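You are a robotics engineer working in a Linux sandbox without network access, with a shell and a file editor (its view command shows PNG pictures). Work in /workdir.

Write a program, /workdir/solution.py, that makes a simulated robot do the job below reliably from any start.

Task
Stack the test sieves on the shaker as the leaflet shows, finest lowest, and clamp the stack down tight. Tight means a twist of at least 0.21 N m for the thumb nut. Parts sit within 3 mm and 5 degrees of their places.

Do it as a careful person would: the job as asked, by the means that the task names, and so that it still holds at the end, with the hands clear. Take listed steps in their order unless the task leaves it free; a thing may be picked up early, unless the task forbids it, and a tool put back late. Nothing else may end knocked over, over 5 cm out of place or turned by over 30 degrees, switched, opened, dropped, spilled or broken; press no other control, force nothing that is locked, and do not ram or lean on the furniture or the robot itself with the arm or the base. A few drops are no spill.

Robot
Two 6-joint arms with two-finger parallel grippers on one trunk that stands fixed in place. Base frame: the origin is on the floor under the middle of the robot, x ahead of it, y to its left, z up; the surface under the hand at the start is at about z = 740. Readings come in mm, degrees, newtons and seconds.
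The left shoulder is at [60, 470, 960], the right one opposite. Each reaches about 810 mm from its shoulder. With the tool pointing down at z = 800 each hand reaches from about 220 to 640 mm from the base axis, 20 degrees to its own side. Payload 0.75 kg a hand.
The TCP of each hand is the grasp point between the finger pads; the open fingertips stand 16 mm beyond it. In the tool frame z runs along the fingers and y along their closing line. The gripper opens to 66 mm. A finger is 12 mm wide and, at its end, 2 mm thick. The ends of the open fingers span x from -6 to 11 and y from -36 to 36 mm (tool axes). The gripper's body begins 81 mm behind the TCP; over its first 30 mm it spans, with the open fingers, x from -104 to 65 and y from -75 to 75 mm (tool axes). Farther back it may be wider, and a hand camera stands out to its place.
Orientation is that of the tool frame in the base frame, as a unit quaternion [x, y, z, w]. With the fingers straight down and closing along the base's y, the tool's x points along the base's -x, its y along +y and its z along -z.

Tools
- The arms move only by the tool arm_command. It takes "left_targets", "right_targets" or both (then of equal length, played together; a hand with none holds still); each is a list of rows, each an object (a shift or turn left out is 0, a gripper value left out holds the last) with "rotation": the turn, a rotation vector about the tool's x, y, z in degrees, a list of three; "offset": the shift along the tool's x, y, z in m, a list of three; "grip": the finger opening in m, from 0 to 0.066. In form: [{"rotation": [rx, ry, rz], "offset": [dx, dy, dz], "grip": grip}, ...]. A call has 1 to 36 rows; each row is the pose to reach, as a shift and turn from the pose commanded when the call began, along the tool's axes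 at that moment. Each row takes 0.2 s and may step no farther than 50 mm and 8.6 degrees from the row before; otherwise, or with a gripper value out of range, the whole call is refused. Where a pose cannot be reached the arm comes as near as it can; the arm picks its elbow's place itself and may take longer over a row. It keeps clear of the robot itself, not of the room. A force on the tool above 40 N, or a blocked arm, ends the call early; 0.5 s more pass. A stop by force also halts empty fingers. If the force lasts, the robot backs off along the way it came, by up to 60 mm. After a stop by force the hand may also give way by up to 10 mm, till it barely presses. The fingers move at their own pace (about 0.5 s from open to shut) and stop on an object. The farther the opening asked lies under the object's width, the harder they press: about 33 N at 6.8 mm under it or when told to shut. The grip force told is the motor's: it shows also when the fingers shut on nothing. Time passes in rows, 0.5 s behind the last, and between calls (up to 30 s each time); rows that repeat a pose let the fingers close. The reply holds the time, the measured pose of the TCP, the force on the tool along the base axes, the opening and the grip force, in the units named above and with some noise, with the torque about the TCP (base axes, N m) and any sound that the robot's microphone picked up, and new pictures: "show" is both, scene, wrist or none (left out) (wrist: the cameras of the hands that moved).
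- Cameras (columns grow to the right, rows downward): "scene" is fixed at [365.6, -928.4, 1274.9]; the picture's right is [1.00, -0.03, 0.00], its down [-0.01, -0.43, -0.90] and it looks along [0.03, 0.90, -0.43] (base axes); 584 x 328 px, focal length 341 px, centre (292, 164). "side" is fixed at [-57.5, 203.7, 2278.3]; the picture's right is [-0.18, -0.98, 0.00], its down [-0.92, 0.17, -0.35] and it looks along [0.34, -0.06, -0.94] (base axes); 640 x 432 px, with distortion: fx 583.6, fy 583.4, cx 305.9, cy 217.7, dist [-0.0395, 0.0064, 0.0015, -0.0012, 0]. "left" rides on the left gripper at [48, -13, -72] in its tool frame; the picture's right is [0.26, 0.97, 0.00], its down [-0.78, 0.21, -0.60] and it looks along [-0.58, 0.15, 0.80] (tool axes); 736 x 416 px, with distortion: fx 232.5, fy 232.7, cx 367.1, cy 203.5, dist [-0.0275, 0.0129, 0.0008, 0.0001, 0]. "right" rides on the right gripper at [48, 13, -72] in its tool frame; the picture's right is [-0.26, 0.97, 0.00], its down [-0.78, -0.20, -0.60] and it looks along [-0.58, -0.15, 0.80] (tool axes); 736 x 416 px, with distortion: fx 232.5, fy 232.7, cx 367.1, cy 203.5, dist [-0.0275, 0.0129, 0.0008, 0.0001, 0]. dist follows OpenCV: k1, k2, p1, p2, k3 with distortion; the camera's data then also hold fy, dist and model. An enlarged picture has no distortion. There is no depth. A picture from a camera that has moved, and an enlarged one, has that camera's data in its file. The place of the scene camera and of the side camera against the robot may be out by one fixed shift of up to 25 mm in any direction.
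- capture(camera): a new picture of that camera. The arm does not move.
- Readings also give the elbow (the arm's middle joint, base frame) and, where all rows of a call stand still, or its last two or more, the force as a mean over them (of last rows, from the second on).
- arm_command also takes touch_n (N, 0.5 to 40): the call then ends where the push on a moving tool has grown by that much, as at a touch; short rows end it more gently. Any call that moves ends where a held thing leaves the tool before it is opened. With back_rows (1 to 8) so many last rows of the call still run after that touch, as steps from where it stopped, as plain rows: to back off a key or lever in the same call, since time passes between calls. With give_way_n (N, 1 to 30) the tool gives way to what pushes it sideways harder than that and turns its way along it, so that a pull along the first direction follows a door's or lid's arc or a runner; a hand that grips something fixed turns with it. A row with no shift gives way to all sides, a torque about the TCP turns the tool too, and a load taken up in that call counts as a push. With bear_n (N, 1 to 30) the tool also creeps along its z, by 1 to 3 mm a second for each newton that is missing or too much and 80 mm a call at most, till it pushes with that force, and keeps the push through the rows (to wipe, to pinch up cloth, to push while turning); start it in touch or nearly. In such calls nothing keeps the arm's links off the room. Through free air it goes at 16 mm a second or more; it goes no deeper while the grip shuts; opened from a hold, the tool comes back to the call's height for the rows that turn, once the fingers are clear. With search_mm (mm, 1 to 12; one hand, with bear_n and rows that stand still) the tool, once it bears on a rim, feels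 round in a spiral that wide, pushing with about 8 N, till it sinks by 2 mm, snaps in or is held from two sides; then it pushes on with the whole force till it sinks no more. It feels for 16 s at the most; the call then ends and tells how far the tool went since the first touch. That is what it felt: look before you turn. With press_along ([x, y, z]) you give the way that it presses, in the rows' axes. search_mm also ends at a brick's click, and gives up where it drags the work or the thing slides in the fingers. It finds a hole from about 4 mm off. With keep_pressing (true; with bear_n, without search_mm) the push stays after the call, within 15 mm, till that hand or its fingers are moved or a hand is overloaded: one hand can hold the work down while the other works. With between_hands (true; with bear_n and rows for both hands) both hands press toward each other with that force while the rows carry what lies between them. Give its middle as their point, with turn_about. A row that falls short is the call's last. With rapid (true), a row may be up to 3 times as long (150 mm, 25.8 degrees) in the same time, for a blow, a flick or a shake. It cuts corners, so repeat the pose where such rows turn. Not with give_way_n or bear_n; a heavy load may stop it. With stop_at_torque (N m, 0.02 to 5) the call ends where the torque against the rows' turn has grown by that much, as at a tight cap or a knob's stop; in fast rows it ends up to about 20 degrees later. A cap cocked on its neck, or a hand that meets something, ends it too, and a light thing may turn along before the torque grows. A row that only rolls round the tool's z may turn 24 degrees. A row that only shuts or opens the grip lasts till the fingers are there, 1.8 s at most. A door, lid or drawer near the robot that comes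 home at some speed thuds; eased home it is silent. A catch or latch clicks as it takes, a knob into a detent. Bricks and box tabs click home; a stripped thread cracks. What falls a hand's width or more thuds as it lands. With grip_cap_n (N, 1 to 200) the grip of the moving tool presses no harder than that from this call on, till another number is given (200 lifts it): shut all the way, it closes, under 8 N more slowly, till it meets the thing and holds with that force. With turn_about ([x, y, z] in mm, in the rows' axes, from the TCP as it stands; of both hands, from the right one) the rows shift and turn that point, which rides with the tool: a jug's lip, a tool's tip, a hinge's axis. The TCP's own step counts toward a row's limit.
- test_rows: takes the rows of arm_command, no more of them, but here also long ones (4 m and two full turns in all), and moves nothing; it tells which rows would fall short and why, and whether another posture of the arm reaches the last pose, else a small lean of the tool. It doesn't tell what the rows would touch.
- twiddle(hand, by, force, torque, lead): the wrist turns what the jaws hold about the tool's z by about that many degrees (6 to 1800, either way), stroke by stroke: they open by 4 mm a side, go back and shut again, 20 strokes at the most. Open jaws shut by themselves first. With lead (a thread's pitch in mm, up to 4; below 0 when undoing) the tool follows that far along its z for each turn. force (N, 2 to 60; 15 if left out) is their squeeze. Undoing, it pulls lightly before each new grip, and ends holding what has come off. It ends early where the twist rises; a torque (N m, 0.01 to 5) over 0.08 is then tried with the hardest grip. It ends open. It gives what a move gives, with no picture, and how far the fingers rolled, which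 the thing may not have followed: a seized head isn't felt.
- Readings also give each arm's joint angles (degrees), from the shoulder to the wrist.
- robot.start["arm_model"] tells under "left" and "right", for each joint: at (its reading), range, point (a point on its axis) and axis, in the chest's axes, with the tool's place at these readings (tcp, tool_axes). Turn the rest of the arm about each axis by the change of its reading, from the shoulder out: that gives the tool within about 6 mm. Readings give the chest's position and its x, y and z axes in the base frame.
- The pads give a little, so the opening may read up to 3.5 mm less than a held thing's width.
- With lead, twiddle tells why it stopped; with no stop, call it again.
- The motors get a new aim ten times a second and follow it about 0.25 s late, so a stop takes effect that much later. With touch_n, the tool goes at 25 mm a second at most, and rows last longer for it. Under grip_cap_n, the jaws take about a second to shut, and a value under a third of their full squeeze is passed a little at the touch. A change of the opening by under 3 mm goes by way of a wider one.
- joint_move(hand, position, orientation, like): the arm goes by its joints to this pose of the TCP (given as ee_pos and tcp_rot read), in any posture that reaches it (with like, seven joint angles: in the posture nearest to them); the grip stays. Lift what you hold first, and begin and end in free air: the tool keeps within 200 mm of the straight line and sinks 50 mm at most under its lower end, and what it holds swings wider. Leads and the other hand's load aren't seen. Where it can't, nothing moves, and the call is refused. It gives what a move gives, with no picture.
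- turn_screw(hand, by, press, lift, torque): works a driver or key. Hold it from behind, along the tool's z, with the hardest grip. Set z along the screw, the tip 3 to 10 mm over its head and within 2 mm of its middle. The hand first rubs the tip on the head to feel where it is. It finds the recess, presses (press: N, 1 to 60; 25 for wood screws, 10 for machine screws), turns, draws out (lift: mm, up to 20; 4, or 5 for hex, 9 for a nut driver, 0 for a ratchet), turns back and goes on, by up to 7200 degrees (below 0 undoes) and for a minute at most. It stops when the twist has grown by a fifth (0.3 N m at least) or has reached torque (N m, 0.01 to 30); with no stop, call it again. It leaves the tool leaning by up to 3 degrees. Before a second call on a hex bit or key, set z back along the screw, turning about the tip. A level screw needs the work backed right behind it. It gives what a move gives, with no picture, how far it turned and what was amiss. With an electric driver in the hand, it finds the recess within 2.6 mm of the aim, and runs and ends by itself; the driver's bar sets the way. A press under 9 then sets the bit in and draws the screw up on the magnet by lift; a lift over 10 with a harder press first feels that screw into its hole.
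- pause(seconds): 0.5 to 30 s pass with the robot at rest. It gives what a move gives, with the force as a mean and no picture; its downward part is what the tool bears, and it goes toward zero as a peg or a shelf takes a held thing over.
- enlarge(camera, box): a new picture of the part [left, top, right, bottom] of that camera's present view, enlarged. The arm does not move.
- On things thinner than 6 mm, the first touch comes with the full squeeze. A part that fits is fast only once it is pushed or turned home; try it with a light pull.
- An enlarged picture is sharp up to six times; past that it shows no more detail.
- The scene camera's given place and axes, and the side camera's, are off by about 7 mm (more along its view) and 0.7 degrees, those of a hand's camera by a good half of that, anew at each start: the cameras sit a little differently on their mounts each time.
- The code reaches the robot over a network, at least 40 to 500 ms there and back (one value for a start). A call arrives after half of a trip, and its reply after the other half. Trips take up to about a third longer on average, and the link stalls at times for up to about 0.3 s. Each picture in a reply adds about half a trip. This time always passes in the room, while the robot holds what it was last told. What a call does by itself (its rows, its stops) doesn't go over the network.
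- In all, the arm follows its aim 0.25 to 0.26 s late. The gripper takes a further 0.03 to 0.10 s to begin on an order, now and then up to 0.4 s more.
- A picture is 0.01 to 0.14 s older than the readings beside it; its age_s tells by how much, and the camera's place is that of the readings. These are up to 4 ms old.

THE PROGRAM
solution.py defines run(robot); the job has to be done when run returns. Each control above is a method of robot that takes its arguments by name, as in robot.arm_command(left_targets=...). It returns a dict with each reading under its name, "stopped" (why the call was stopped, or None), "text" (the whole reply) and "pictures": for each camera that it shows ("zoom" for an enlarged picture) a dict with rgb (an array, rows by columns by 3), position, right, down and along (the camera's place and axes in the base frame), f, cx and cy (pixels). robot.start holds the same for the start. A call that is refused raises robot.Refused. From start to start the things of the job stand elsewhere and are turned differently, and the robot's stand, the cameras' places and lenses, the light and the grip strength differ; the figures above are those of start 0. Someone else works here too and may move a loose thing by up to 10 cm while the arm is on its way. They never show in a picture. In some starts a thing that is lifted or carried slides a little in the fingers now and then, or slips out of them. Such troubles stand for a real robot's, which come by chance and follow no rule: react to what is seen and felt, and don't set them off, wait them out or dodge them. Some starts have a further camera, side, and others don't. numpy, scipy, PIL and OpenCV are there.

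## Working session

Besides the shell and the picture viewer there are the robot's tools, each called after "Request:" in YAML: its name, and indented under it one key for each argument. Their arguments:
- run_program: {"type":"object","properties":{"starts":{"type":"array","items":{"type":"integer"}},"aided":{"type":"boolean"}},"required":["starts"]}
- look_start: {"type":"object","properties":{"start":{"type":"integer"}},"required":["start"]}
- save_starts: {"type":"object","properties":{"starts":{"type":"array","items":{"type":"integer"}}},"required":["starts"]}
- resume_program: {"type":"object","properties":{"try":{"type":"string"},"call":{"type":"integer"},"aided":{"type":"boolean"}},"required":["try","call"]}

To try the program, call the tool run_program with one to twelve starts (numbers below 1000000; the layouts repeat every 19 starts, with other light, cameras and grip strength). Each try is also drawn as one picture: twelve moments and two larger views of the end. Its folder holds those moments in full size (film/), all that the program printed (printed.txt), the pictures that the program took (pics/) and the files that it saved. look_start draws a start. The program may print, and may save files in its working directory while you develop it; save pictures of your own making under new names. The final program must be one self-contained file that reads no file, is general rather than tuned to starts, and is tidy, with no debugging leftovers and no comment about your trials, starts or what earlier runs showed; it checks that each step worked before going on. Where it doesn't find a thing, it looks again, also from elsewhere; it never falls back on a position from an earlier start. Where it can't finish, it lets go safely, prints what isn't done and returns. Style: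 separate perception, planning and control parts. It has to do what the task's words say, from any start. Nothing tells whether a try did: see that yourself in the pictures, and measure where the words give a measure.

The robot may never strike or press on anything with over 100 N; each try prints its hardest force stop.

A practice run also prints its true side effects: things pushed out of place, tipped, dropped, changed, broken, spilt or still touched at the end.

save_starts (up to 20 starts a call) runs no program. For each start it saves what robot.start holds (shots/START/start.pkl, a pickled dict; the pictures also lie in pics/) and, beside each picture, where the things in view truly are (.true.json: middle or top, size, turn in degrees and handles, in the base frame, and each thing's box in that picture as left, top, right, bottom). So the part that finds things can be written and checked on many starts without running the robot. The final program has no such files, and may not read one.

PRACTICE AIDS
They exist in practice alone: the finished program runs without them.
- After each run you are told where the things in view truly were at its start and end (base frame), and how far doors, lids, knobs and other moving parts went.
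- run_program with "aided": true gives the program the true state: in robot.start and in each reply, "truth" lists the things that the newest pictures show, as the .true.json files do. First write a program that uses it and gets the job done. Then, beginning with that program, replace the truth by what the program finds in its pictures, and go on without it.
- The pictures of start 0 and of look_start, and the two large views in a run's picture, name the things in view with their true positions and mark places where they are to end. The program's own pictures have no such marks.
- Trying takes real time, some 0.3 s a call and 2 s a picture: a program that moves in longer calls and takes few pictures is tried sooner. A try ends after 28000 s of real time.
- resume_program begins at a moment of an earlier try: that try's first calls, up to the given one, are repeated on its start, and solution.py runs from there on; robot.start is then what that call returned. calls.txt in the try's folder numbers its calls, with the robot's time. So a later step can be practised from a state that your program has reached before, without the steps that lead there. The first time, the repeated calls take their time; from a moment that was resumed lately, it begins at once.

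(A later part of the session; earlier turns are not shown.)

```bash
cd /workdir; cat src/e_scene.py; sed -n 105,140p src/b_models.py; cat tmp/lie.py; cat dev/t_top.py; cat dev/spy.py
```

```text
RINGS = ("pan", "purple", "blue", "green", "yellow", "orange", "red", "black")
HUES = {"purple": 268, "blue": 214, "green": 135, "yellow": 47, "orange": 24, "red": 2}
STACK = RINGS + ("cover",)
NUTS = ("first nut", "second nut")
SHAPES = {"shaker": Shaker(), "pan": Pan(), **{name: Sieve() for name in RINGS[1:]},
          "cover": Cover(), "yoke": Yoke(), **{name: Nut() for name in NUTS}}
NUT_LIES = (Nut(), NutOnRim(), NutOnHead())


class Scene:
    """Finds the things in pictures and keeps the belief about them up to date."""
    CORNER, CELLS, CELL = np.array([200.0, -680.0]), (330, 760), 2.0
    ON_TABLE, FALLEN = (40, 40, 0.1, 0.1, 0.1, 4), (5, 5, 5, 7, 7, 4)
    STEADY, SLID = (0.5, 0.3, 0.5, 0.7, 1.2, 0.7), (3, 0.6, 3.5, 3, 12, 4)
    LABEL_LEASTS = (0.8, 15, 0.15), (0.9, 5, 0.25)  # fit, degrees in view, contrast

    def __init__(self, belief):
        self.belief, self.bodies = belief, belief.bodies

    def screens(self, view, body=None):
        camera = self.belief.camera(view.hand)
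        found = [(other.shape.solids, inv(self.belief.place(other)) @ camera, -1.0)
                 for other in self.belief.known() if other is not body]
        return found + [(Fingers(opening).solids, inv(self.belief.tool(hand)) @ camera, 1.0)
                        for hand, opening in self.belief.openings.items()]

    def match(self, view, body, within=None, detail=None):
        """Fits a body, or a detail of it, in a picture; within says how many mm off its line of sight it may lie."""
        pose, motion = self.belief.sight(view.hand, body)
        cov = motion @ self.belief.cov @ motion.T
        if within:
            ray = inv(pose)[:3, 3] / norm(pose[:3, 3])
            across = np.c_[np.eye(3) - np.outer(ray, ray), np.zeros((3, 3))]
            cov = cov - cov @ across.T @ np.linalg.solve(across @ cov @ across.T + within ** 2 * np.eye(3), across @ cov)
        return Match(view, detail or body.shape, pose, cov, [] if body.slot is None else self.screens(view, body))

    def track(self, view, body, support=0.6, share=0.25, detail=None):
        match = self.match(view, body, detail=detail)
        found = match.support >= support and match.share >= share
        if found:
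            self.belief.absorb(view.hand, body, match)
            body.quality = max(body.quality, match.score * match.share)
        return found

    def track_load(self, view, body):
        """Tracks a held part, which lies about as before or has slid in the fingers. A ring swings about the pinch."""
        def pinched():
            return bearing((inv(body.pose) @ Fingers.pinch)[:, 3])

        before, fits, spot = self.belief.cov.copy(), [], pinched()
        for spread, handicap in ((np.multiply(self.STEADY, body.shape.play), 0), (self.SLID, 0.02)):
            self.belief.cov = before.copy()
            self.belief.loosen(body, spread, Fingers.pinch)
            match = self.match(view, body)
            fits.append((match.score - handicap, self.belief.cov))
        self.belief.cov = max(fits, key=lambda fit: fit[0])[1]
        found = self.track(view, body, 0.65, 0.12)
        if body.name in RINGS:
            self.belief.respin(body, pinched() - spot)
        return found

    def track_fingers(self, view):
        fingers = Body("fingers", Fingers(view.opening), None)
        fingers.pose, fingers.holder = np.eye(4), view.hand
        return self.track(view, fingers, 0.8)

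    def shown(self, view, body):
        """The share of a body's outline that a picture should show."""
        points = carry(self.belief.sight(view.hand, body)[0], body.shape.stencil[::4, :3])
        return (view.contains(points) & unscreened(points, self.screens(view, body))).mean()

    def candidates(self, view, shape, count):
        """The places on the table where the shape's outline best fits the picture, as seen from above."""
        top = TABLE_Z + shape.height
        cells = np.stack(np.indices(self.CELLS), -1) * self.CELL + self.CORNER
        points = carry(inv(self.belief.camera(view.hand)),
                       np.dstack([cells, np.full(self.CELLS, top + shape.stencil[0, 2])]))
        steep = self.belief.camera(view.hand)[2, 3] - top > 0.3 * norm(points, axis=2)
        valid = cv2.erode((view.contains(points) & steep).astype(np.uint8), np.ones((5, 5)))
        field = cv2.GaussianBlur(edge_field(sample(view.tone, view.project(points))) * valid[..., None], (0, 0), 1.0)
        half = int(shape.radius / self.CELL) + 2
        yaws = np.arange(0, shape.period, 4 * DEG) if shape.period else [0.0]
        best, best_yaw = np.zeros(self.CELLS), np.zeros(self.CELLS)
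        for yaw in yaws:
            spots = np.rint(carry(turn_z(yaw), shape.stencil[:, :3])[:, :2] / self.CELL).astype(int) + half
            along = carry(turn_z(yaw), shape.stencil[:, 3:])
            kernel = np.zeros((2 * half + 1, 2 * half + 1, 2), np.float32)
            np.add.at(kernel, tuple(spots.T), doubled(along[:, :2] * (1, -1)) / len(spots))
            fit = sum(cv2.filter2D(field[..., i], -1, kernel[..., i], borderType=cv2.BORDER_CONSTANT) for i in (0, 1))
            best_yaw[fit > best] = yaw
            best = np.maximum(best, fit)
        peaks = np.argwhere((best == maximum_filter(best, 15)) & (best > 0.3))
        peaks = sorted(map(tuple, peaks), key=lambda cell: -best[cell])
        poses = [upright(*cells[cell], top, best_yaw[cell]) for cell in peaks]
        return [pose for pose in poses if not self.taken(pose, shape)][:count]

    def taken(self, pose, shape):
        """Whether a known thing stands where this one would."""
        girth = shape.half_width if isinstance(shape, Yoke) else min(shape.radius, 60)
        points = pose[None, :3, 3] + np.array([[0, 0, 0], [0, 0, -8], [0, 0, -16]])
        return any(distance_to(solid, carry(inv(other.pose), points)).min() < 0.6 * girth
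                   for other in self.belief.known() if other.holder is None for solid in other.shape.solids)

    def colours(self, view, match, points):
        """The colours at these points of a matched body, over the colour of the table around it."""
        eye, shape = inv(match.pose)[:3, 3], match.shape
        around = np.vstack([circle(shape.radius + gap, -shape.height, 40) for gap in (14, 24)])[:, :3]
        around = around[~hidden_by(shape.solids[0], around, eye, 3)]
        found = []
        for group in (points, around):
            group = carry(match.pose, group)
            group = group[view.contains(group, 1) & unscreened(group, match.screens)]
            if not len(group):
                return np.zeros((1, 3))
            found.append(sample(view.rgb, view.project(group)[None])[0].astype(float))
        table = found[1][found[1].sum(1) >= np.median(found[1].sum(1))]
        return found[0] / np.maximum(np.median(table, 0), 1)

    def paint(self, view, match):
        """Hue, saturation and lightness of a matched body."""
        eye, shape = inv(match.pose)[:3, 3], match.shape
        if isinstance(shape, Sieve):
            spots = np.vstack([circle(37.25, 0, 40), facing(circle(shape.radius, -9, 60), eye),
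                               seen_into(circle(shape.bore, -8, 60), eye, shape.bore - 0.5)])
        else:
            spots = circle(0.7 * shape.radius, shape.stencil[0, 2], 40)
        colours = self.colours(view, match, spots[:, :3])
        chroma = np.ptp(colours, axis=1) / (colours.max(1) + 0.05)
        vivid = np.median(colours[chroma >= np.median(chroma)], 0)
        hue, saturation, _ = cv2.cvtColor(vivid.astype(np.float32)[None, None], cv2.COLOR_RGB2HSV)[0, 0]
        return hue, saturation, np.percentile(colours.mean(1), 30)

    def fit_at(self, view, name, pose, spread=ON_TABLE, shape=None):
        """Fits the named body at a candidate place, without changing the belief."""
        body = self.bodies[name]
        kept = body.pose, body.holder, body.shape, self.belief.cov.copy()
        body.shape = shape or SHAPES[name]
        self.belief.assume(body, pose, spread)
        match = self.match(view, body, 9 if isinstance(body.shape, (Sieve, Cover, Nut)) else 4)
        body.pose, body.holder, body.shape, self.belief.cov = kept
        return match

    def adopt(self, view, name, pose, match, spread=ON_TABLE):
        body = self.bodies[name]
        body.shape = match.shape
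        self.belief.assume(body, pose, spread)
        self.belief.absorb(view.hand, body, match)
        body.label_known, body.quality = False, match.score * match.share

    def find_shaker(self, view):
        for pose in self.candidates(view, SHAPES["shaker"], 3):
            pose = upright(*pose[:3, 3], wrap(heading(pose), math.pi))
            match = self.fit_at(view, "shaker", pose)
            if match.support > 0.8 and match.share > 0.3:
                self.adopt(view, "shaker", pose, match)
                return True
        return False

    def ring_name(self, view, match):
        hue, saturation, lightness = self.paint(view, match)
        if saturation > 0.28:
            return min(HUES, key=lambda name: abs(wrap(hue - HUES[name], 360)))
        return "black" if lightness < 0.29 else "pan"

    def brassy(self, view, match):
        hue, saturation, lightness = self.paint(view, match)
        return 25 < hue < 70 and saturation > 0.15 or lightness > 1.1 and match.score > 0.7

    def dark(self, view, match):
        """Whether a matched yoke is darker than the table all along its top."""
        top = np.r_[outline(85, 8, 0, 5), outline(80, 3, 0, 5)][:, :3]
        return np.percentile(self.colours(view, match, top).mean(1), 85) < 0.92

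    def clutter(self, view, match):
        """The share of a body's surroundings that is not plain table."""
        eye, shape = inv(match.pose)[:3, 3], match.shape
        around = np.vstack([circle(shape.radius + gap, -shape.height, 60) for gap in (14, 24)])[:, :3]
        points = carry(match.pose, around[~hidden_by(shape.solids[0], around, eye, 10)])
        points = points[view.contains(points) & unscreened(points, match.screens)]
        return (norm(sample(view.field(1.0), view.project(points)[None]), axis=2) > 0.45).mean() if len(points) else 1.0

    def identify(self, view, kind, pose):
        """The name, pose and match of what lies at a candidate place, if it is one of the parts."""
        poses = {name: upright(*pose[:2, 3], TABLE_Z + SHAPES[name].height, heading(pose)) for name in SHAPES}
        match = self.fit_at(view, kind, poses[kind])
        if match.share < 0.6 or kind != "yoke" and self.clutter(view, match) > 0.3:
            return None
        if self.taken(self.belief.camera(view.hand) @ match.pose, match.shape):
            return None
        name = kind
        if kind == "black" and match.score > 0.3:
            name = self.ring_name(view, match)
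            if name == "pan":
                rivals = {rival: self.fit_at(view, rival, poses[rival]) for rival in ("pan", "cover")}
                name = max(rivals, key=lambda rival: rivals[rival].score)
                match = rivals[name]
        elif kind in NUTS:
            if not self.brassy(view, match):
                return None
            name = next((nut for nut in NUTS if self.bodies[nut].pose is None), None)
        least = 0.48 if name in STACK else 0.6
        return (name, poses[name], match) if name and match.score > least else None

    def sweep(self, view):
        """Checks the parts that a picture should show on the table, and looks in it for the missing ones."""
        shaker = self.bodies["shaker"]
        if shaker.pose is None:
            if not self.find_shaker(view):
                return
        elif self.shown(view, shaker) > 0.3:
            self.track(view, shaker, 0.8, 0.2)
        eye = self.belief.camera(view.hand)[:2, 3]
        for body in sorted(self.belief.known(), key=lambda body: norm(body.pose[:2, 3] - eye)):
            if body is not shaker and not body.placed and not body.holder and self.shown(view, body) > 0.8:
                if not self.track(view, body, 0.65):
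                    body.pose = None
        for kind, names in (("black", STACK), (NUTS[0], NUTS), ("yoke", ("yoke",))):
            if any(self.bodies[name].pose is None or self.bodies[name].quality < 0.5 for name in names):
                for pose in self.candidates(view, SHAPES[kind], len(names) + 3):
                    found = not self.taken(pose, SHAPES[kind]) and self.identify(view, kind, pose)
                    if found and self.outdoes(self.bodies[found[0]], found[2]):
                        self.adopt(view, *found)

    @staticmethod
    def outdoes(body, match):
        return body.pose is None or not body.placed and not body.holder and match.score * match.share > body.quality + 0.05

    def relief(self, places):
        """The height of the table, or of what stands on it, at these places."""
        heights = np.full(len(places), TABLE_Z)
        for body in sorted((body for body in self.belief.known() if not body.holder), key=lambda body: body.pose[2, 3]):
            local = carry(inv(body.pose), np.c_[places, heights])[:, :2]
            for solid in body.shape.solids:
                top = -solid[solid[:, 2].argmax(), 3]
                inside = distance_to(solid, np.c_[local, np.full(len(local), top - 0.1)]) < 0
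                hollow = Sieve.floor[1] * (norm(local, axis=1) < Sieve.floor[0]) if body.name in RINGS else 0
                heights = np.where(inside, np.maximum(heights, body.pose[2, 3] + top + hollow), heights)
        return heights

    def rests(self, shape, centre, reach=200.0, step=4.0):
        """The poses in which a part can come to rest round a place: at each spot, those in which it lies lowest."""
        half = reach + shape.radius
        axis = np.arange(-half, half + 1, 2.0)
        grid = np.stack(np.meshgrid(axis, axis), -1)
        relief = self.relief(grid.reshape(-1, 2) + centre).reshape(grid.shape[:2]).astype(np.float32)
        spots = np.array(list(itertools.product(np.arange(-reach, reach + 1, step), repeat=2)))
        if shape.period:
            families = [[turn_z(yaw) @ turn_y(pitch * DEG) for pitch in shape.pitches] for yaw in np.arange(36) / 36 * shape.period]
        else:
            families = [[turn_z(side) @ turn_y(pitch * DEG) @ turn_z(-side) for pitch in range(0, 71, 10)
                         for side in np.linspace(0, 2 * math.pi, 1 + round(32 * math.sin(pitch * DEG)), endpoint=False)]]
        poses = []
        for family in families:
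            attitudes = np.array([attitude @ shift(z=shape.height / 2) for attitude in family])
            hulls = [carry(attitude, shape.hull) for attitude in attitudes]
            heights = np.array([(sample(relief, (spots[:, None] + hull[:, :2] + half) / 2) - hull[:, 2]).max(1) for hull in hulls])
            which, where = np.nonzero(heights < heights.min(0) + 2.5)
            poses.append(attitudes[which])
            poses[-1][:, :3, 3] += np.c_[spots[where] + centre, heights[which, where]]
        return np.concatenate(poses)
< truncated lines 261-340 >
...x(0) - np.maximum(white[:2].mean(0), white[-2:].mean(0))
        yaws = np.arange(0, 180, 0.5) * DEG
        masks = np.clip((body.shape.label - abs(wrap(np.arctan2(wall[:, 1], wall[:, 0]) - yaws[:, None], math.pi))) / DEG + 0.5, 0, 1)
        offsets = masks - masks.mean(1, keepdims=True)
        fits = offsets @ white / (norm(offsets, axis=1) * norm(white - white.mean()) + 1e-9)
        best = fits.argmax()
        found = fits[best], masks[best].sum(), offsets[best] @ white / (offsets[best] @ offsets[best] + 1e-9)
        if np.greater(found, self.LABEL_LEASTS).all(1).any():
            self.belief.respin(body, yaws[best])
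            body.label_known = True

class Yoke:
    radius, half_width, height, pitch, span, hole = 95.0, 12.0, 14.0, 14.0, 78.0, 4.9
    period, doubt = math.pi, 0.2
    solids = [block((-radius, -half_width, -height), (radius, half_width, 0))]
    stencil = np.r_[outline(radius, half_width, 0, 3), outline(radius, half_width, 0, 0.7)[:34],
                    -outline(radius, half_width, 0, 0.7)[:34]]
    hull, pitches = outline(radius, half_width, -height, 6)[:, :3], range(-42, 43, 7)
    pinch, width, opening, entry = (0, 0, -5.5), 24.0, 44.0, 26.0
    play = np.array([1, 1, 1, 0.25, 1, 0.5])  # its flat sides lie square against the pads
    settling, pushes = Sieve.settling, ((-3, 6.5), (-3, 8))
    twists, leans = (0,), (0, 8, 16, 24, 30, 35, -24, -32, -40, -46)

    def edges(self, eye):
        near, far = (0, -self.height) if eye[2] > -self.height / 2 else (-self.height, 0)
        return np.vstack([outline(self.radius, self.half_width, near, 3.5),
                          facing(outline(self.radius, self.half_width, far, 6), eye),
                          circle(self.hole, near, 16, self.span), circle(self.hole, near, 16, -self.span)])


class Nut:
    radius, height, wheel, boss, hole, lead = 16.0, 18.0, 12.0, 8.5, 4.3, 1.25
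    period, doubt = 0.0, 0.2
    solids = [prism(radius, -wheel, 0), prism(boss, -height, -wheel)]
    stencil = np.r_[circle(radius - 0.5, 0, 60), circle(hole, 0, 16)]
    hull = np.r_[circle(8, -height, 10), circle(radius, -wheel, 20), circle(radius, 0, 20)][:, :3]
    pinch, width, opening, entry, play = (0, 0, -6.0), 32.0, 50.0, 4.5, 1.0
    settling, pushes = (0.5, 0.5, 1.5, 3, 3, 1), Sieve.pushes
    twists, leans = (0,), (0, 8, 16, 24, 30, 36, 42, 47, -24, -32, -40)
    core = shift(z=-wheel / 2)

    def edges(self, eye):
        return np.vstack([chamfered(self.radius, 1.05, 48, eye), circle(self.hole, 0, 24),
                          facing(circle(self.radius, -self.wheel, 36), eye),
                          flanks(self.radius + 0.25, 1 - self.wheel, -2, 6, eye)])


import sys,time; sys.path.insert(0,'/workdir/dev')
from snap import *
ims=[]
for run,name,ns in (('051_start2011','second nut',(151,156,157,158,162)),('051_start2007','first nut',(178,179,183,184,189,190,196)),('051_start2009','second nut',(153,))):
  for n in ns:
    v,B,d=snap(run,n); S=Scene(B); b=B.bodies[name]
    if b.holder: b.pose=B.place(b); B.assume(b,b.pose,(2,2,1,1,1,1))
    s0=S.match(v,b).score; t=time.time(); r=S.find_lie(v,b); t=time.time()-t
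    m=S.match(v,b)
    print(run,n,'was %.2f'%s0,r,type(b.shape).__name__,'now %.2f sup %.2f'%(m.score,m.support),b.pose[:3,3],'tilt %.0f head %.0f'%(tilt(b.pose)/DEG,heading(b.pose)/DEG),'%.1fs'%t)
    im=v.rgb[...,::-1].copy()[...,::-1].copy(); px=v.project(carry(m.pose,m._visible(m.pose)[:,:3])); c=px.mean(0).astype(int)
    im=cv2.resize(cv2.getRectSubPix(im,(200,200),tuple(map(float,c))),None,fx=1.5,fy=1.5)
    for p in (px-c+99.5)*1.5: cv2.circle(im,tuple(np.rint(p).astype(int)),1,(0,255,0),-1)
    ims.append(im[...,::-1])
ims+=[ims[0]*0]*(-len(ims)%5)
cv2.imwrite('tmp/v.png',np.vstack([np.hstack(ims[i:i+5]) for i in range(0,len(ims),5)]))
def let_slip(self, arm):
    G.setdefault('drops', []).append(arm.load.name)
    arm.grip(arm.load.shape.opening); self.robot.pause(seconds=1); arm.lift(20); arm.grip(0)
    log('DROP', arm.load.name, 'from', (inv(self.shaker.pose) @ self.belief.place(arm.load))[:3, 3])
    raise Stopped('injected')
@hook(Job, 'line_up')
def _(old, self, arm, watcher, goal):
    rng = G.setdefault('rng', np.random.default_rng(int(abs(self.robot.start['left_ee_pos'][0]) * 100)))
    chosen = G.setdefault('chosen', [RINGS[rng.integers(2, 8)], ('cover', NUTS[1])[rng.integers(2)]])
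    if arm.load.name in chosen and arm.load.name not in G.get('drops', []): let_slip(self, arm)
    return old(self, arm, watcher, goal)
@hook(Job, 'drift')
def _(old, self):
    r = old(self); G['drifts'] = G.get('drifts', 0) + 1
    return 9 if G['drifts'] == 1 else r
@hook(Job, 'pick')
def _(old, self, body, *a):
    old(self, body, *a)
    if body.name == 'yoke' and G.get('drifts') and 'yoke' not in G.get('drops', []): let_slip(self, self.arms[body.holder])
# ---- development harness
import pickle, time, traceback, os, sys
np.set_printoptions(precision=2, suppress=True, linewidth=200)
LOG = open('log.txt', 'w'); G = dict(calls=0, view=None, n=0, job=None, t=0.0, truth=None, moves=[])
def log(*a): print('[%d %.0fs]' % (G['calls'], G['t']), *a, file=LOG, flush=True)
def sixs(T): s = to_step(T); return np.r_[s[:3], s[3:] / DEG]
class Spy:
    def __init__(self, robot): self.r = robot; self.start = robot.start; self.Refused = robot.Refused
    def __getattr__(self, name):
        f = getattr(self.r, name)
        def call(**k):
            try: r = f(**k)
            except self.Refused as e: log('REFUSED', name, e); raise
            G['calls'] += 1; G['t'] = r.get('time', G['t']); G['last'] = r
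            if r.get('truth'): G['truth'] = r['truth']
            if name not in ('capture', 'enlarge'):
                G['moves'].append((G['calls'], name, k, {a: b for a, b in r.items() if a not in ('pictures', 'truth')}))
                extra = [l for l in r['text'].splitlines() if not l.startswith(('time', 'left_', 'right_', 'chest', 'left joints allow', 'right joints allow'))]
                if r.get('stopped') or extra: log('   REPLY', name, r.get('stopped'), extra)
            return r
        return call
def state(job):
    B = job.belief
    return dict(errors={h: B.errors[h].copy() for h in HANDS}, postures=dict(B.postures), openings=dict(B.openings), cov=B.cov.copy(), mounts=B.mounts,
                chains={h: dict(B.chains[h].__dict__) for h in HANDS},
                bodies={n: dict({k: v for k, v in b.__dict__.items() if k != 'shape'}, lie=type(b.shape).__name__) for n, b in B.bodies.items()},
                arms={h: {k: (v.name if k == 'load' and v else v) for k, v in a.__dict__.items() if k not in ('robot', 'belief', 'chain')} for h, a in job.arms.items()},
                job={k: v for k, v in job.__dict__.items() if isinstance(v, (set, dict, list, int, float, tuple)) and k not in ('bodies', 'arms')}, calls=G['calls'])
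def flush_view():
    v = G['view']
    if v is None: return
    im = np.ascontiguousarray(((v.rgb[:, :, ::-1] / 255.) ** .7 * 255).astype(np.uint8))
    for P, col in v.marks:
        for u in v.project(P):
            if abs(u).max() < 1e4: x, y = int(round(u[0])), int(round(u[1])); cv2.rectangle(im, (x, y), (x + 1, y), col, -1)
    cv2.putText(im, str(v.n), (4, 16), 0, .6, (0, 255, 255), 2)
    cv2.imwrite('o%03d.jpg' % v.n, im); G['view'] = None
def hook(cls, name):
    def deco(f):
        old = getattr(cls, name); setattr(cls, name, lambda self, *a, **k: f(old, self, *a, **k))
    return deco
@hook(Eyes, 'picture')
def _(old, self, hand, box=None):
    flush_view(); v = old(self, hand, box); G['n'] += 1; v.n = G['n']; v.marks = []; G['view'] = v
    pickle.dump(dict(hand=hand, png=cv2.imencode('.png', v.rgb)[1], f=v.focal, c=v.centre, dist=v.dist, opening=v.opening, state=state(G['job']), truth=G['truth']), open('s%03d.pkl' % v.n, 'wb'))
    log('  look', v.n, hand, None if box is None else np.round(box)); return v
@hook(Scene, 'match')
def _(old, self, view, body, *a, **k):
    m = old(self, view, body, *a, **k); G['m'] = m; return m
@hook(Scene, 'track')
def _(old, self, view, body, *a, **k):
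    ok = old(self, view, body, *a, **k); m = G['m']; sh = m.share
    log('    track', body.name if m.shape is body.shape else 'stud', 'OK' if ok else 'FAIL', 'sup %.2f sh %.2f sc %.2f' % (m.support, sh, m.score), sixs(inv(m.expected) @ m.pose))
    if hasattr(view, 'marks') and np.isfinite(m.score): view.marks.append((carry(m.pose, m._visible(m.pose)[:, :3]), (0, 255, 0) if ok else (0, 0, 255)))
    return ok
@hook(Scene, 'adopt')
def _(old, self, view, name, pose, m, *a):
    old(self, view, name, pose, m, *a); log('    adopt', name, self.bodies[name].pose[:3, 3], 'sc %.2f' % m.score)
    if hasattr(view, 'marks'): view.marks.append((carry(m.pose, m._visible(m.pose)[:, :3]), (255, 255, 0)))
D6 = np.array([1, 1, 1, DEG, DEG, DEG])
@hook(Arm, 'dock')
def _(old, self, goal, spot, angle):
    m0 = self.miss(goal, spot); old(self, goal, spot, angle); log('  dock', m0 / D6, '->', self.miss(goal, spot) / D6)
@hook(Planner, 'move')
def _(old, self, body, *a):
    t = time.process_time(); m = old(self, body, *a)
    if not m: return log('NOMOVE', body.name)
    g = m.grip
    log('MOVE', body.name, 'label' if body.label_known else '', g.hand, 'twist %.0f lean %.0f spin %.0f turn %.0f cost %.1f' % (g.twist / DEG, g.lean / DEG, g.spin / DEG, wrap(m.turn) / DEG, m.cost), None if m.spot is None else m.spot[:2, 3], '%.1fs' % (time.process_time() - t)); return m
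@hook(Arm, 'sink')
def _(old, self, depth, *a, **k):
    spot = np.array([3, 0, 9.]) if self.load is None else carry(self.load.pose, np.array([0, 0, -self.load.shape.height])); goal = shift(z=-depth) @ self.tool()
    old(self, depth, *a, **k); log('  sink %.1f' % depth, self.miss(goal, spot) / D6, 'F', self.wrench, 'w', self.opening)
@hook(Arm, 'feel_down')
def _(old, self):
    a = self.tool(); old(self); log('  FEEL', (self.tool() - a)[:3, 3])
@hook(Job, 'lower')
def _(old, self, arm, goal):
    ok = old(self, arm, goal); log(' LOWER', arm.load.name, ok); return ok
@hook(Job, 'release')
def _(old, self, arm, rest, spread):
    body = arm.load; log(' release', body.name, sixs(inv(rest) @ self.belief.place(body))); ok = old(self, arm, rest, spread); log(' rests', ok, sixs(inv(rest) @ body.pose)); return ok
for _n in ('pick', 'insert', 'set_down', 'inspect', 'survey', 'park', 'stack', 'screw', 'tighten', 'watcher', 'move_away', 'hook_out', 'rake_out'):
    def _h(old, self, *a, _n=_n, **k):
        if _n in ('stack', 'screw', 'hook_out', 'rake_out'): pickle.dump(state(self), open('mark_%s%d.pkl' % (_n, G['calls']), 'wb'))
        if _n not in ('survey', 'inspect'): log(' ' + _n, *[getattr(x, 'name', getattr(x, 'hand', x if isinstance(x, str) else '')) for x in a])
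        r = old(self, *a, **k)
        if _n == 'tighten': log(' TWIST', r)
        return r
    hook(Job, _n)(_h)
@hook(Job, 'persist')
def _(old, self, step, *a, **k):
    def logged(*a):
        try: return step(*a)
        except Exception as e: log('TROUBLE', repr(e)); raise
    return old(self, logged, *a, **k)
@hook(Job, 'recover')
def _(old, self):
    try: old(self)
    except Exception as e: log('TROUBLE in recover', repr(e)); raise
@hook(Job, 'centre')
def _(old, self, arm, goal):
    off = lambda: (inv(self.shaker.pose) @ self.belief.place(arm.load))[:3, 3] - (0, 0, goal[2, 3] - self.shaker.pose[2, 3])
    a, n = off(), G['calls']; old(self, arm, goal); log(' CENTRE', a, '->', off(), G['calls'] - n)
@hook(Job, 'misturn')
def _(old, self, body):
    n = G['n']; r = old(self, body)
    if body.name in RINGS[1:]: log(' MISTURN', body.name, body.label_known, '%.1f' % (wrap(heading(body.pose) - heading(self.shaker.pose), math.pi) / DEG), 'looks', G['n'] - n)
    return r
@hook(Job, 'drift')
def _(old, self):
    r = old(self); log(' DRIFT %.1f' % r, (inv(self.shaker.pose) @ self.bodies['cover'].pose)[:2, 3]); return r
@hook(Scene, 'find_fallen')
def _(old, self, view, body, rests, least, *a, **k):
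    r = old(self, view, body, rests, least, *a, **k)
    if r: log(' FALLEN', body.name, type(body.shape).__name__, 'q %.2f' % body.quality, carry(body.pose, np.array([0, 0, -body.shape.height / 2])), 'tilt %.0f' % (tilt(body.pose) / DEG), least)
    return r
@hook(Planner, 'hooking')
def _(old, self, body, *a):
    g, p = r = old(self, body, *a); log('HOOK', body.name, g and (g.hand, 'lean %.0f spin %.0f' % (g.lean / DEG, g.spin / DEG)), p); return r
@hook(Planner, 'raking')
def _(old, self, yoke, body):
    t = time.process_time(); r = old(self, yoke, body); log('DRAG', body.pose[:3, 3], np.array(r[0]) / DEG, r[1], 'held', (inv(Fingers.pinch) @ yoke.pose)[:3, 0], (inv(yoke.pose) @ Fingers.pinch)[:3, 3], '%.1fs' % (time.process_time() - t)); return r
@hook(Arm, 'slide')
def _(old, self, way, stride):
    goal = shift(*way) @ self.tool(); old(self, way, stride)
    if norm(way[:2]) > 1: log('  SLIDE', way, self.miss(goal, np.array([3, 0, 9.])) / D6, self.wrench)
@hook(Job, 'gap_under')
def _(old, self, arm, nut):
    g = old(self, arm, nut); log(' GAP %.2f' % g, sixs(inv(self.seat(nut)) @ nut.pose)); return g
@hook(Job, 'swing')
def _(old, self, arm, nut, grips, *a, **k):
    old(self, arm, nut, grips, *a, **k); log('  swing %.0f lean %.0f' % (grips[-1].spin / DEG, grips[-1].lean / DEG), arm.miss(grips[-1].tool(nut.pose), Fingers.pinch[:3, 3]) / D6, arm.wrench, arm.opening)
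@hook(Job, '__init__')
def _(old, self, robot):
    G['job'] = self; old(self, robot)
def restore(job, S):
    B = job.belief; B.errors = S['errors']; B.postures = S['postures']; B.openings = S.get('openings', B.openings); B.cov = S['cov']; B.mounts = S['mounts']
    for n, d in S['bodies'].items(): B.bodies[n].__dict__.update(d)
    for h, d in S['arms'].items():
        job.arms[h].__dict__.update(d); job.arms[h].load = B.bodies[d['load']] if d['load'] else None
    job.__dict__.update(S['job']); G['calls'] = S['calls']
    if job.shaker.pose is not None: job.planner.fence()
def resumed(robot, folder, mark):
    robot.start = pickle.load(open(folder + '/start.pkl', 'rb')); job = Job(robot); restore(job, pickle.load(open('%s/mark_%s.pkl' % (folder, mark), 'rb'))); return job
_run = run; main = _run
def run(robot):
    spy = Spy(robot); t = time.process_time()
    try: main(spy)
    except Exception: log(traceback.format_exc()); print(traceback.format_exc()[-600:])
    finally:
        flush_view(); pickle.dump(G['moves'], open('moves.pkl', 'wb')); pickle.dump(spy.start, open('start.pkl', 'wb')); log('END cpu %.0f' % (time.process_time() - t))
        if G['job']: pickle.dump(state(G['job']), open('mark_end.pkl', 'wb'))

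@hook(Planner, 'righting')
def _(old, self, nut):
    t = time.process_time(); m, shape = old(self, nut)
    log('MOVE right', type(nut.shape).__name__, '->', type(shape).__name__, m.grip and (m.grip.hand, round(m.grip.lean / DEG), round(m.grip.spin / DEG), round(m.cost, 1), m.spot[:3, 3].round(), round(heading(m.spot) / DEG)), '%.1fs' % (time.process_time() - t))
    return m, shape
```

```bash
cd /workdir; sed -n 258,342p src/e_scene.py; cat dev/snap.py; cat src/c_belief.py
```

```text
            poses.append(attitudes[which])
            poses[-1][:, :3, 3] += np.c_[spots[where] + centre, heights[which, where]]
        return np.concatenate(poses)

    def lies(self, body, reach=200.0, step=4.0):
        """The shapes that a fallen part may have, each with the poses in which it can rest round where it fell."""
        return {shape: np.r_[self.rests(shape, body.fell[:2, 3], reach, step), [body.fell]]
                for shape in (NUT_LIES if body.name in NUTS else [body.shape])}

    def likely_rests(self, view, body, shape, rests, count):
        """Yields those poses in which a shape best fits the picture, first some right beneath where the part fell from."""
        marks = shape.stencil[::len(shape.stencil) // 36]
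        marks = np.c_[np.r_[marks[:, :3], marks[:, :3] + marks[:, 3:]], np.ones(2 * len(marks))]
        eye = self.belief.camera(view.hand)
        camera, sight = inv(eye), eye[:3, 3] - rests[:, :3, 3]
        rests = rests[view.contains(carry(camera, rests[:, :3, 3])) & ((sight * rests[:, :3, 2]).sum(1) > 0.45 * norm(sight, axis=1))]
        fits = np.zeros(len(rests))
        for i in range(0, len(rests), 5000):
            pixels, ahead = np.split(view.project((camera @ rests[i:i + 5000] @ marks.T).transpose(0, 2, 1)[..., :3]), 2, 1)
            normals = (ahead - pixels).reshape(-1, 2)[:, ::-1] * (1, -1)
            normals = doubled(normals / (norm(normals, axis=1, keepdims=True) + 1e-9)).reshape(pixels.shape)
            fits[i:i + 5000] = (sample(view.field(2.5), pixels) * normals).sum(2).mean(1)
        beneath = norm(rests[:, :2, 3] - body.fell[:2, 3], axis=1) < 12
        for tried in range(min(len(rests), count)):
            pose = rests[(fits + beneath * (tried < 3)).argmax()]
            alike = rests[:, :3, 0] @ pose[:3, 0] > 0.85 if isinstance(shape, NutOnRim) else rests[:, :3, 2] @ pose[:3, 2] > 0.94
            fits[(norm(rests[:, :3, 3] - pose[:3, 3], axis=1) < 14) & alike] = -np.inf
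            yield pose

    def find_fallen(self, view, body, lies, least, count=17, sightings=()):
        """Looks in a picture for a part that lies in about one of these ways, and fits with at least this score.

        Places where it has seemed to lie before count for less.
        """
        found, eye = [], self.belief.camera(view.hand)
        for shape, rests in lies.items():
            for pose in self.likely_rests(view, body, shape, rests, count):
                match = self.fit_at(view, body.name, pose, self.FALLEN, shape)
                score = match.score - sum(0.07 for place in sightings if norm(place - carry(eye, match.pose[:3, 3])) < 15)
                if match.share > 0.55 and score > least and self.could_be(view, body, match):
                    found.append((score * min(match.share, 0.8), pose, match))
        if found:
            self.adopt(view, body.name, *max(found, key=lambda fit: fit[0])[1:], self.FALLEN)
        return bool(found)

    def find_lie(self, view, nut):
        """Tells whether a nut that fits badly is found to lie another way up, or round, than it seemed to."""
        score, pose, fell = self.match(view, nut).score, nut.pose, nut.fell
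        if score < 0.68:
            nut.lose(pose)
            if self.find_fallen(view, nut, self.lies(nut, 14, 2), max(score + 0.08, 0.56), 8):
                return True
            nut.pose, nut.fell = pose, fell
        return False

    def could_be(self, view, body, match):
        """Whether a match has this part's colour, and is not another part over again."""
        middle = carry(match.pose, np.array([0, 0, -match.shape.height / 2]))
        ray, camera = middle / norm(middle), inv(self.belief.camera(view.hand))
        for other in self.belief.known():
            if not other.holder and (other.name in NUTS) == (body.name in NUTS):
                apart = carry(camera @ other.pose, np.array([0, 0, -other.shape.height / 2])) - middle
                if norm(apart - 0.7 * (body.name in NUTS) * (apart @ ray) * ray) < 11:
                    return False
        if body.name in NUTS:
            return self.brassy(view, match)
        if body.name == "yoke":
            return self.dark(view, match)
        return self.ring_name(view, match) in (("pan", "black") if body.name == "cover" else (body.name,))

    def read_label(self, view, body):
        """Turns a sieve's frame so that its x runs through the two labels: whiter than the wall above and below them."""
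        pose = self.belief.sight(view.hand, body)[0]
        wall = circle(body.shape.radius, -9, 360)[:, :3]
        sight, points = inv(pose)[:3, 3] - wall, carry(pose, wall)
        seen = (sight[:, :2] * wall[:, :2]).sum(1) > 0.25 * body.shape.radius * norm(sight, axis=1)
        wall = wall[seen & view.contains(points) & unscreened(points, self.screens(view, body))]
        if len(wall) < 50:
            return
        rows = np.stack([carry(pose @ shift(z=z), wall) for z in np.arange(-7.5, 8)])
        colours = np.log(sample(view.rgb, view.project(rows)) + 5.0)
        white = colours.min(2) - (0.8 * colours.max(2) if body.name in HUES else 0)
        white = white[4:-4].max(0) - np.maximum(white[:2].mean(0), white[-2:].mean(0))
        yaws = np.arange(0, 180, 0.5) * DEG
        masks = np.clip((body.shape.label - abs(wrap(np.arctan2(wall[:, 1], wall[:, 0]) - yaws[:, None], math.pi))) / DEG + 0.5, 0, 1)
"""loads a saved look"""
from lib import *
class FakeChain(Chain):
    def __init__(s,d): s.__dict__.update(d)
def belief_of(S):
    B=Belief({h:FakeChain(S['chains'][h]) for h in HANDS},S['mounts'],SHAPES); B.errors=S['errors']; B.postures=S['postures']; B.cov=S['cov']; B.openings=S.get('openings',{h:S['arms'][h]['opening'] for h in HANDS})
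    for n,d in S['bodies'].items(): B.bodies[n].__dict__.update(d)
    return B
def snap(f,n):
    d=pickle.load(open(f'/workdir/runs/{f}/s{n:03d}.pkl','rb')); B=belief_of(d['state'])
    v=View(d['hand'],dict(rgb=cv2.imdecode(d['png'],1),f=d['f'][0],fy=d['f'][1],cx=d['c'][0]+.5,cy=d['c'][1]+.5,dist=d['dist']),d['opening'])
    return v,B,d
def sixs(T): s=to_step(T); return np.r_[s[:3],s[3:]/DEG]
# -------------------------------------------------------------- perception

class Body:
    """A thing on the table (holder None, pose in the base frame) or in a hand (pose in its tool frame).

    A part that left the hand by mishap may lie anyhow: fell is the pose that it fell from, and
    sightings are the places where it has seemed to lie since.
    """

    def __init__(self, name, shape, slot):
        self.name, self.shape, self.slot = name, shape, slot
        self.pose = self.holder = self.fell = None
        self.placed = self.label_known = False
        self.quality, self.sightings, self.misses = 0.0, [], []

    def unseat(self):
        """The part is to be taken up from its place again."""
        if self.placed:
            self.placed, self.fell = False, self.pose

    def lose(self, fell):
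        self.pose = self.holder = None
        self.fell = fell

    def miss(self):
        """The part is not where it was thought to be. Missed twice, it may lie askew at the first place."""
        self.unseat()
        self.misses.append(self.pose)
        self.lose(self.misses[0] if self.fell is None and len(self.misses) > 1 else self.fell)


class Belief:
    """One Kalman filter over the poses of all things and the errors of both arms.

    An arm's true pose differs from its readings by an offset, a scale and a sag of the joints, by
    the place of its base, and by a drift that is only the same at nearby poses.
    """
    OFFSET, SCALE, SAG, BASE, DRIFT, MOUNT = (slice(6 * i, 6 * i + 6) for i in range(6))
    SPREAD = np.r_[np.array([1.5, 1.5, 1.5, 3, 3, 3]) * DEG, [0.008] * 6, np.array([0, 1, 1, 1, 1, 0]) * 0.4 * DEG / 300,
                   [6, 6, 6], [0.5 * DEG] * 3, [0.8] * 3, [0.22 * DEG] * 3, [3, 3, 5], [0.6 * DEG] * 3]
    MID_POSTURE = np.array([0, 40, 70, 0, 70, 0]) * DEG

    def __init__(self, chains, mounts, shapes):
        self.chains, self.mounts = chains, mounts
        size = len(self.SPREAD)
        self.slots = {hand: np.arange(size) + size * i for i, hand in enumerate(HANDS)}
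        self.errors = {hand: np.zeros(size) for hand in HANDS}
        self.postures, self.openings = {}, {}
        self.bodies = {name: Body(name, shape, np.arange(6) + 2 * size + 6 * i)
                       for i, (name, shape) in enumerate(shapes.items())}
        self.cov = np.diag(np.r_[self.SPREAD, self.SPREAD, np.zeros(6 * len(shapes))] ** 2)

    def known(self):
        return [body for body in self.bodies.values() if body.pose is not None]

    def _tool(self, hand, q):
        chain, error = self.chains[hand], self.errors[hand]
        frames = chain.frames(q)
        twists = chain.twists(frames)
        lever = twists[2] + np.cross(twists[3:].T, carry(frames[-1], np.array([0, 0, -110.0])))[:, 2]
        away = q - self.MID_POSTURE
        about = shift(*chain.shoulder)
        pose = (about @ to_pose(error[self.BASE]) @ inv(about)
                @ chain.tool(q + error[self.OFFSET] + error[self.SCALE] * away + error[self.SAG] * lever))
        return pose @ to_pose(error[self.DRIFT]), np.c_[twists, twists * away, twists * lever,
                                                        adjoint(about), adjoint(pose), np.zeros((6, 6))]

    def tool(self, hand, q=None):
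        """Where the tool truly is, now or in the posture q."""
        return self._tool(hand, self.postures[hand] if q is None else q)[0]

    def mount(self, hand):
        return self.mounts[hand] @ to_pose(self.errors[hand][self.MOUNT])

    def camera(self, hand):
        return self.tool(hand) @ self.mount(hand)

    def place(self, body):
        return body.pose if body.holder is None else self.tool(body.holder) @ body.pose

    def posture_for(self, hand, goal, rounds=4):
        """The posture to be read when the tool truly is at goal."""
        chain, read = self.chains[hand], goal
        for _ in range(rounds):
            q = chain.joints(read)
            read = chain.tool(q) @ inv(self.tool(hand, q)) @ goal
        return chain.joints(read)

    def moved(self, hand, q):
        if hand in self.postures:
            step = to_step(inv(self.chains[hand].tool(self.postures[hand])) @ self.chains[hand].tool(q))
            keep = math.exp(-norm(step[:3]) / 200 - norm(step[3:]) / (45 * DEG))
            rows = self.slots[hand][self.DRIFT]
            self.errors[hand][self.DRIFT] *= keep
            self.cov[rows] *= keep
            self.cov[:, rows] *= keep
            self.cov[rows, rows] += (1 - keep ** 2) * self.SPREAD[self.DRIFT] ** 2
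        self.postures[hand] = q

    def assume(self, body, pose, spread, holder=None):
        """Forgets what was known of a body's pose.

        The spread, in mm and degrees along its axes, is relative to the holder or else to the shaker.
        """
        body.pose, body.holder = pose, holder
        self.cov[body.slot] = self.cov[:, body.slot] = 0
        shaker = self.bodies["shaker"]
        if holder is None and body is not shaker:
            follow = adjoint(inv(pose) @ shaker.pose)
            self.cov[body.slot] = follow @ self.cov[shaker.slot]
            self.cov[:, body.slot] = self.cov[:, shaker.slot] @ follow.T
        self.loosen(body, spread)

    def loosen(self, body, spread, about=None):
        """Lets a body move by this spread, along its own axes or those of the frame about."""
        motion = np.eye(6) if about is None else adjoint(inv(body.pose) @ about)
        motion = motion * spread * [1, 1, 1, DEG, DEG, DEG]
        self.cov[np.ix_(body.slot, body.slot)] += motion @ motion.T

    def respin(self, body, angle):
        """Turns the frame of a round body about its axis."""
        self.reframe(body, turn_z(angle))

    def reframe(self, body, frame):
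        body.pose = body.pose @ frame
        change = adjoint(inv(frame))
        self.cov[body.slot] = change @ self.cov[body.slot]
        self.cov[:, body.slot] = self.cov[:, body.slot] @ change.T

    def sight(self, hand, body):
        """A body's pose in a hand's camera, and how it depends on the state."""
        tool, by_arm = self._tool(hand, self.postures[hand])
        camera, place = tool @ self.mount(hand), self.place(body)
        motion = np.zeros((6, len(self.cov)))
        motion[:, self.slots[hand]] -= by_arm
        motion[:, self.slots[hand][self.MOUNT]] -= adjoint(camera)
        if body.holder:
            motion[:, self.slots[body.holder]] += self._tool(body.holder, self.postures[body.holder])[1]
        if body.slot is not None:
            motion[:, body.slot] += adjoint(place)
        return inv(camera) @ place, adjoint(inv(place)) @ motion

    def absorb(self, hand, body, match):
        """Updates the state with a match of the body's edges in that hand's picture."""
        by_size = np.r_[(inv(match.pose)[:3, 3] - match.middle) / match.shape.radius, 0, 0, 0]
        doubt = match.shape.doubt * np.c_[adjoint(shift(*match.middle)) * [1, 1, 1, DEG, DEG, DEG], by_size]
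        soften = inv(4 * np.eye(6) + match.information @ doubt @ doubt.T)
        information, pull = soften @ match.information, soften @ match.pull
        total = np.zeros(len(self.cov))
        for _ in range(3):
            pose, motion = self.sight(hand, body)
            gain = self.cov @ motion.T @ inv(np.eye(6) + information @ motion @ self.cov @ motion.T)
            change = gain @ (pull - information @ (to_step(inv(match.pose) @ pose) - motion @ total)) - total
            total += change
            for side in HANDS:
                self.errors[side] += change[self.slots[side]]
            for other in self.known():
                other.pose = other.pose @ to_pose(change[other.slot])
        self.cov -= gain @ information @ motion @ self.cov
        self.cov = (self.cov + self.cov.T) / 2
```

```bash
cd /workdir; grep -E "MOVE|DROP|DRIFT|MISTURN|FALLEN|TROUBLE|REFUSED|LOWER|rests|TWIST|END|Error" runs/051_start2003/log.txt | head -70; for s in 2007 2009 2011; do echo == $s; grep -E "FALLEN|TROUBLE" runs/051_start$s/log.txt | head -4; ls runs/051_start$s | grep mark_ | tr '\n' ' '; echo; done
```

```text
[16 30s] MOVE pan  left twist -90 lean 0 spin 90 turn 90 cost 1.7 None 0.2s
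[37 60s]  LOWER pan True
[40 62s]  rests True [-0.25  0.09  0.85  0.89 -0.1  -0.  ]
[47 82s] MOVE purple label right twist -90 lean 35 spin 476 turn 4 cost 5.0 None 0.1s
[50 86s] TROUBLE Trouble('the purple is not where it was')
[54 93s] MOVE purple label right twist 90 lean 42 spin 611 turn 5 cost 5.4 None 0.1s
[63 101s] TROUBLE Trouble('a pose is out of reach')
[73 110s]  rests True [-0.69 -2.58 -0.01  0.01  0.01  0.01]
[73 110s] MOVE purple label right twist -90 lean -35 spin 613 turn 3 cost 5.5 None 0.0s
[83 124s] TROUBLE Trouble('a pose is out of reach')
[93 134s]  rests True [-0.41  1.13 -0.   -0.01  0.    0.04]
[93 134s] MOVE purple label right twist -90 lean 42 spin 105 turn -0 cost 5.8 None 0.0s
[114 162s]  LOWER purple True
[118 165s]  rests True [-0.73 -0.51  0.11 -0.15 -0.01  0.  ]
[120 168s]  MISTURN purple True 4.0 looks 1
[120 168s] MOVE purple label left twist -90 lean -10 spin 199 turn -4 cost 3.3 None 0.1s
[147 200s]  LOWER purple True
[150 203s]  rests True [ 0.69  0.68 -0.15 -0.87  0.11  0.  ]
[160 232s]  MISTURN purple False -0.0 looks 4
[167 250s] MOVE blue label left twist -90 lean -10 spin 467 turn 89 cost 1.5 None 0.0s
[186 277s]  LOWER blue True
[189 280s]  rests True [ 0.63  0.46 -0.35 -0.98  0.07 -0.  ]
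[191 285s]  MISTURN blue True -43.0 looks 1
[191 285s] MOVE blue label left twist 90 lean -35 spin 92 turn 43 cost 6.1 None 0.1s
[218 317s]  LOWER blue True
[224 322s]  rests True [ 0.15 -0.22  0.11  1.54 -0.39  0.  ]
[230 337s]  MISTURN blue True 45.5 looks 3
[230 337s] MOVE blue label left twist -90 lean -10 spin 196 turn -136 cost 4.5 [305.78 402.27] 3.2s
[252 377s]  rests True [-0.08 -0.25  0.   -0.    0.    0.  ]
[252 377s] MOVE blue label left twist -90 lean -10 spin 105 turn 91 cost 1.5 None 0.0s
[272 402s]  LOWER blue True
[275 405s]  rests True [-0.68  0.12 -0.17 -0.49  0.33  0.  ]
[283 423s]  MISTURN blue False -0.0 looks 4
[286 432s] MOVE green label right twist -90 lean 28 spin 487 turn 9 cost 4.0 None 0.0s
[304 454s]  LOWER green True
[309 459s]  rests True [-1.13 -1.16  0.37 -0.04 -0.02  0.01]
[311 462s]  MISTURN green True 0.5 looks 1
[311 462s] MOVE yellow label left twist 90 lean 7 spin 538 turn 17 cost 1.2 None 0.0s
[343 501s]  LOWER yellow True
[346 504s]  rests True [-0.62  0.29  0.07 -0.04  0.12  0.  ]
[348 508s]  MISTURN yellow True -4.5 looks 1
[348 508s] MOVE yellow label left twist 90 lean 14 spin 191 turn 5 cost 2.1 None 0.1s
[371 531s]  LOWER yellow True
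[377 537s]  rests True [ 0.02 -0.96  0.3   0.13 -0.14  0.  ]
[379 541s]  MISTURN yellow True -0.5 looks 1
[381 546s] MOVE orange label right twist -90 lean 35 spin 408 turn 88 cost 3.9 None 0.1s
[402 577s]  LOWER orange True
[405 579s]  rests True [-0.48  0.03  0.13 -0.06  0.16  0.  ]
[407 582s]  MISTURN orange True 1.0 looks 1
[409 586s] MOVE red label left twist 90 lean 14 spin 209 turn -14 cost 1.2 None 0.0s
[433 615s]  LOWER red True
[436 618s]  rests True [-0.24 -0.4  -0.   -0.05 -0.12 -0.  ]
[438 621s]  MISTURN red True -1.0 looks 1
[438 621s] MOVE black label right twist -90 lean 35 spin 172 turn -22 cost 3.5 None 0.0s
[459 651s]  LOWER black True
[463 654s]  rests True [ 0.74  0.11  0.12  0.01 -0.12  0.  ]
[465 657s]  MISTURN black True -1.5 looks 1
[465 657s] MOVE cover  left twist 0 lean 24 spin 315 turn 15 cost 1.9 None 0.2s
[484 685s]  LOWER cover True
[489 690s]  rests True [-0.22  0.35 -0.17  0.03  0.01 -0.  ]
[489 690s] MOVE yoke  right twist 0 lean 0 spin 22 turn 53 cost 4.1 [305.84  46.06] 1.8s
[507 716s]  rests True [-0.52 -0.5  -0.02  0.    0.    0.17]
[507 716s] MOVE yoke  left twist 0 lean 30 spin 255 turn 15 cost 2.6 None 0.0s
[548 764s]  LOWER yoke True
[551 767s]  rests True [-0.27 -0.04  0.41  0.4   0.22 -0.32]
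[557 783s]  DRIFT 0.8 [-0.29  0.73]
[557 783s] MOVE second nut  right twist 0 lean 24 spin 105 turn -60 cost 1.5 None 0.2s
[582 813s]  LOWER second nut True
[585 816s]  rests True [-0.05 -0.02  0.41 -0.45  0.14 -0.  ]
[683 1044s]  TWIST 0.44000000000000006
== 2007
[124 196s] TROUBLE Trouble('the blue is not where it was')
[275 438s] TROUBLE Stopped('the right arm stopped: stopped in row 1 (right hand): the held thing left the tool; the commanded pose is now the measured one')
[519 826s] TROUBLE Stopped('the right arm stopped: stopped in row 7 (right hand): the held thing left the tool; the commanded pose is now the measured one')
[525 835s]  FALLEN first nut [ 527.64 -115.1   751.02] tilt 21 0.63
mark_end.pkl mark_hook_out28.pkl mark_hook_out451.pkl mark_rake_out451.pkl mark_screw611.pkl mark_stack120.pkl mark_stack124.pkl mark_stack206.pkl mark_stack236.pkl mark_stack262.pkl mark_stack28.pkl mark_stack286.pkl mark_stack346.pkl mark_stack377.pkl mark_stack425.pkl mark_stack527.pkl mark_stack572.pkl mark_stack582.pkl mark_stack711.pkl mark_stack733.pkl mark_stack764.pkl mark_stack770.pkl mark_stack795.pkl mark_stack803.pkl mark_stack836.pkl mark_stack864.pkl mark_stack88.pkl 
== 2009
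[69 110s] TROUBLE Trouble('the pan does not sit in its place')
[73 123s]  FALLEN pan [543.3  187.92 800.22] tilt 6 0.63
[512 755s] TROUBLE Stopped('the left arm stopped: stopped in row 8 (left hand): the held thing left the tool; the commanded pose is now the measured one')
[545 839s]  FALLEN second nut [417.48  64.02 753.05] tilt 31 0.63
mark_end.pkl mark_hook_out18.pkl mark_stack1078.pkl mark_stack128.pkl mark_stack155.pkl mark_stack201.pkl mark_stack252.pkl mark_stack303.pkl mark_stack355.pkl mark_stack37.pkl mark_stack392.pkl mark_stack417.pkl mark_stack499.pkl mark_stack516.pkl mark_stack547.pkl mark_stack664.pkl mark_stack69.pkl mark_stack778.pkl mark_stack878.pkl mark_stack94.pkl mark_stack978.pkl 
== 2011
[80 109s] TROUBLE Trouble('the purple does not sit in its place')
[83 122s]  FALLEN purple [496.66  40.23 818.82] tilt 7 0.63
[140 211s] TROUBLE Stopped('the left arm stopped: stopped in row 1 (left hand): the held thing left the tool; the commanded pose is now the measured one')
[233 317s] TROUBLE Trouble('a pose is out of reach')
mark_end.pkl mark_screw1510.pkl mark_screw2074.pkl mark_screw2644.pkl mark_screw3274.pkl mark_screw3888.pkl mark_screw4542.pkl mark_screw5150.pkl mark_screw917.pkl mark_stack124.pkl mark_stack151.pkl mark_stack16.pkl mark_stack216.pkl mark_stack243.pkl mark_stack263.pkl mark_stack349.pkl mark_stack388.pkl mark_stack421.pkl mark_stack454.pkl mark_stack483.pkl mark_stack509.pkl mark_stack51.pkl mark_stack563.pkl mark_stack579.pkl mark_stack604.pkl mark_stack632.pkl mark_stack668.pkl mark_stack724.pkl mark_stack80.pkl mark_stack879.pkl 
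```

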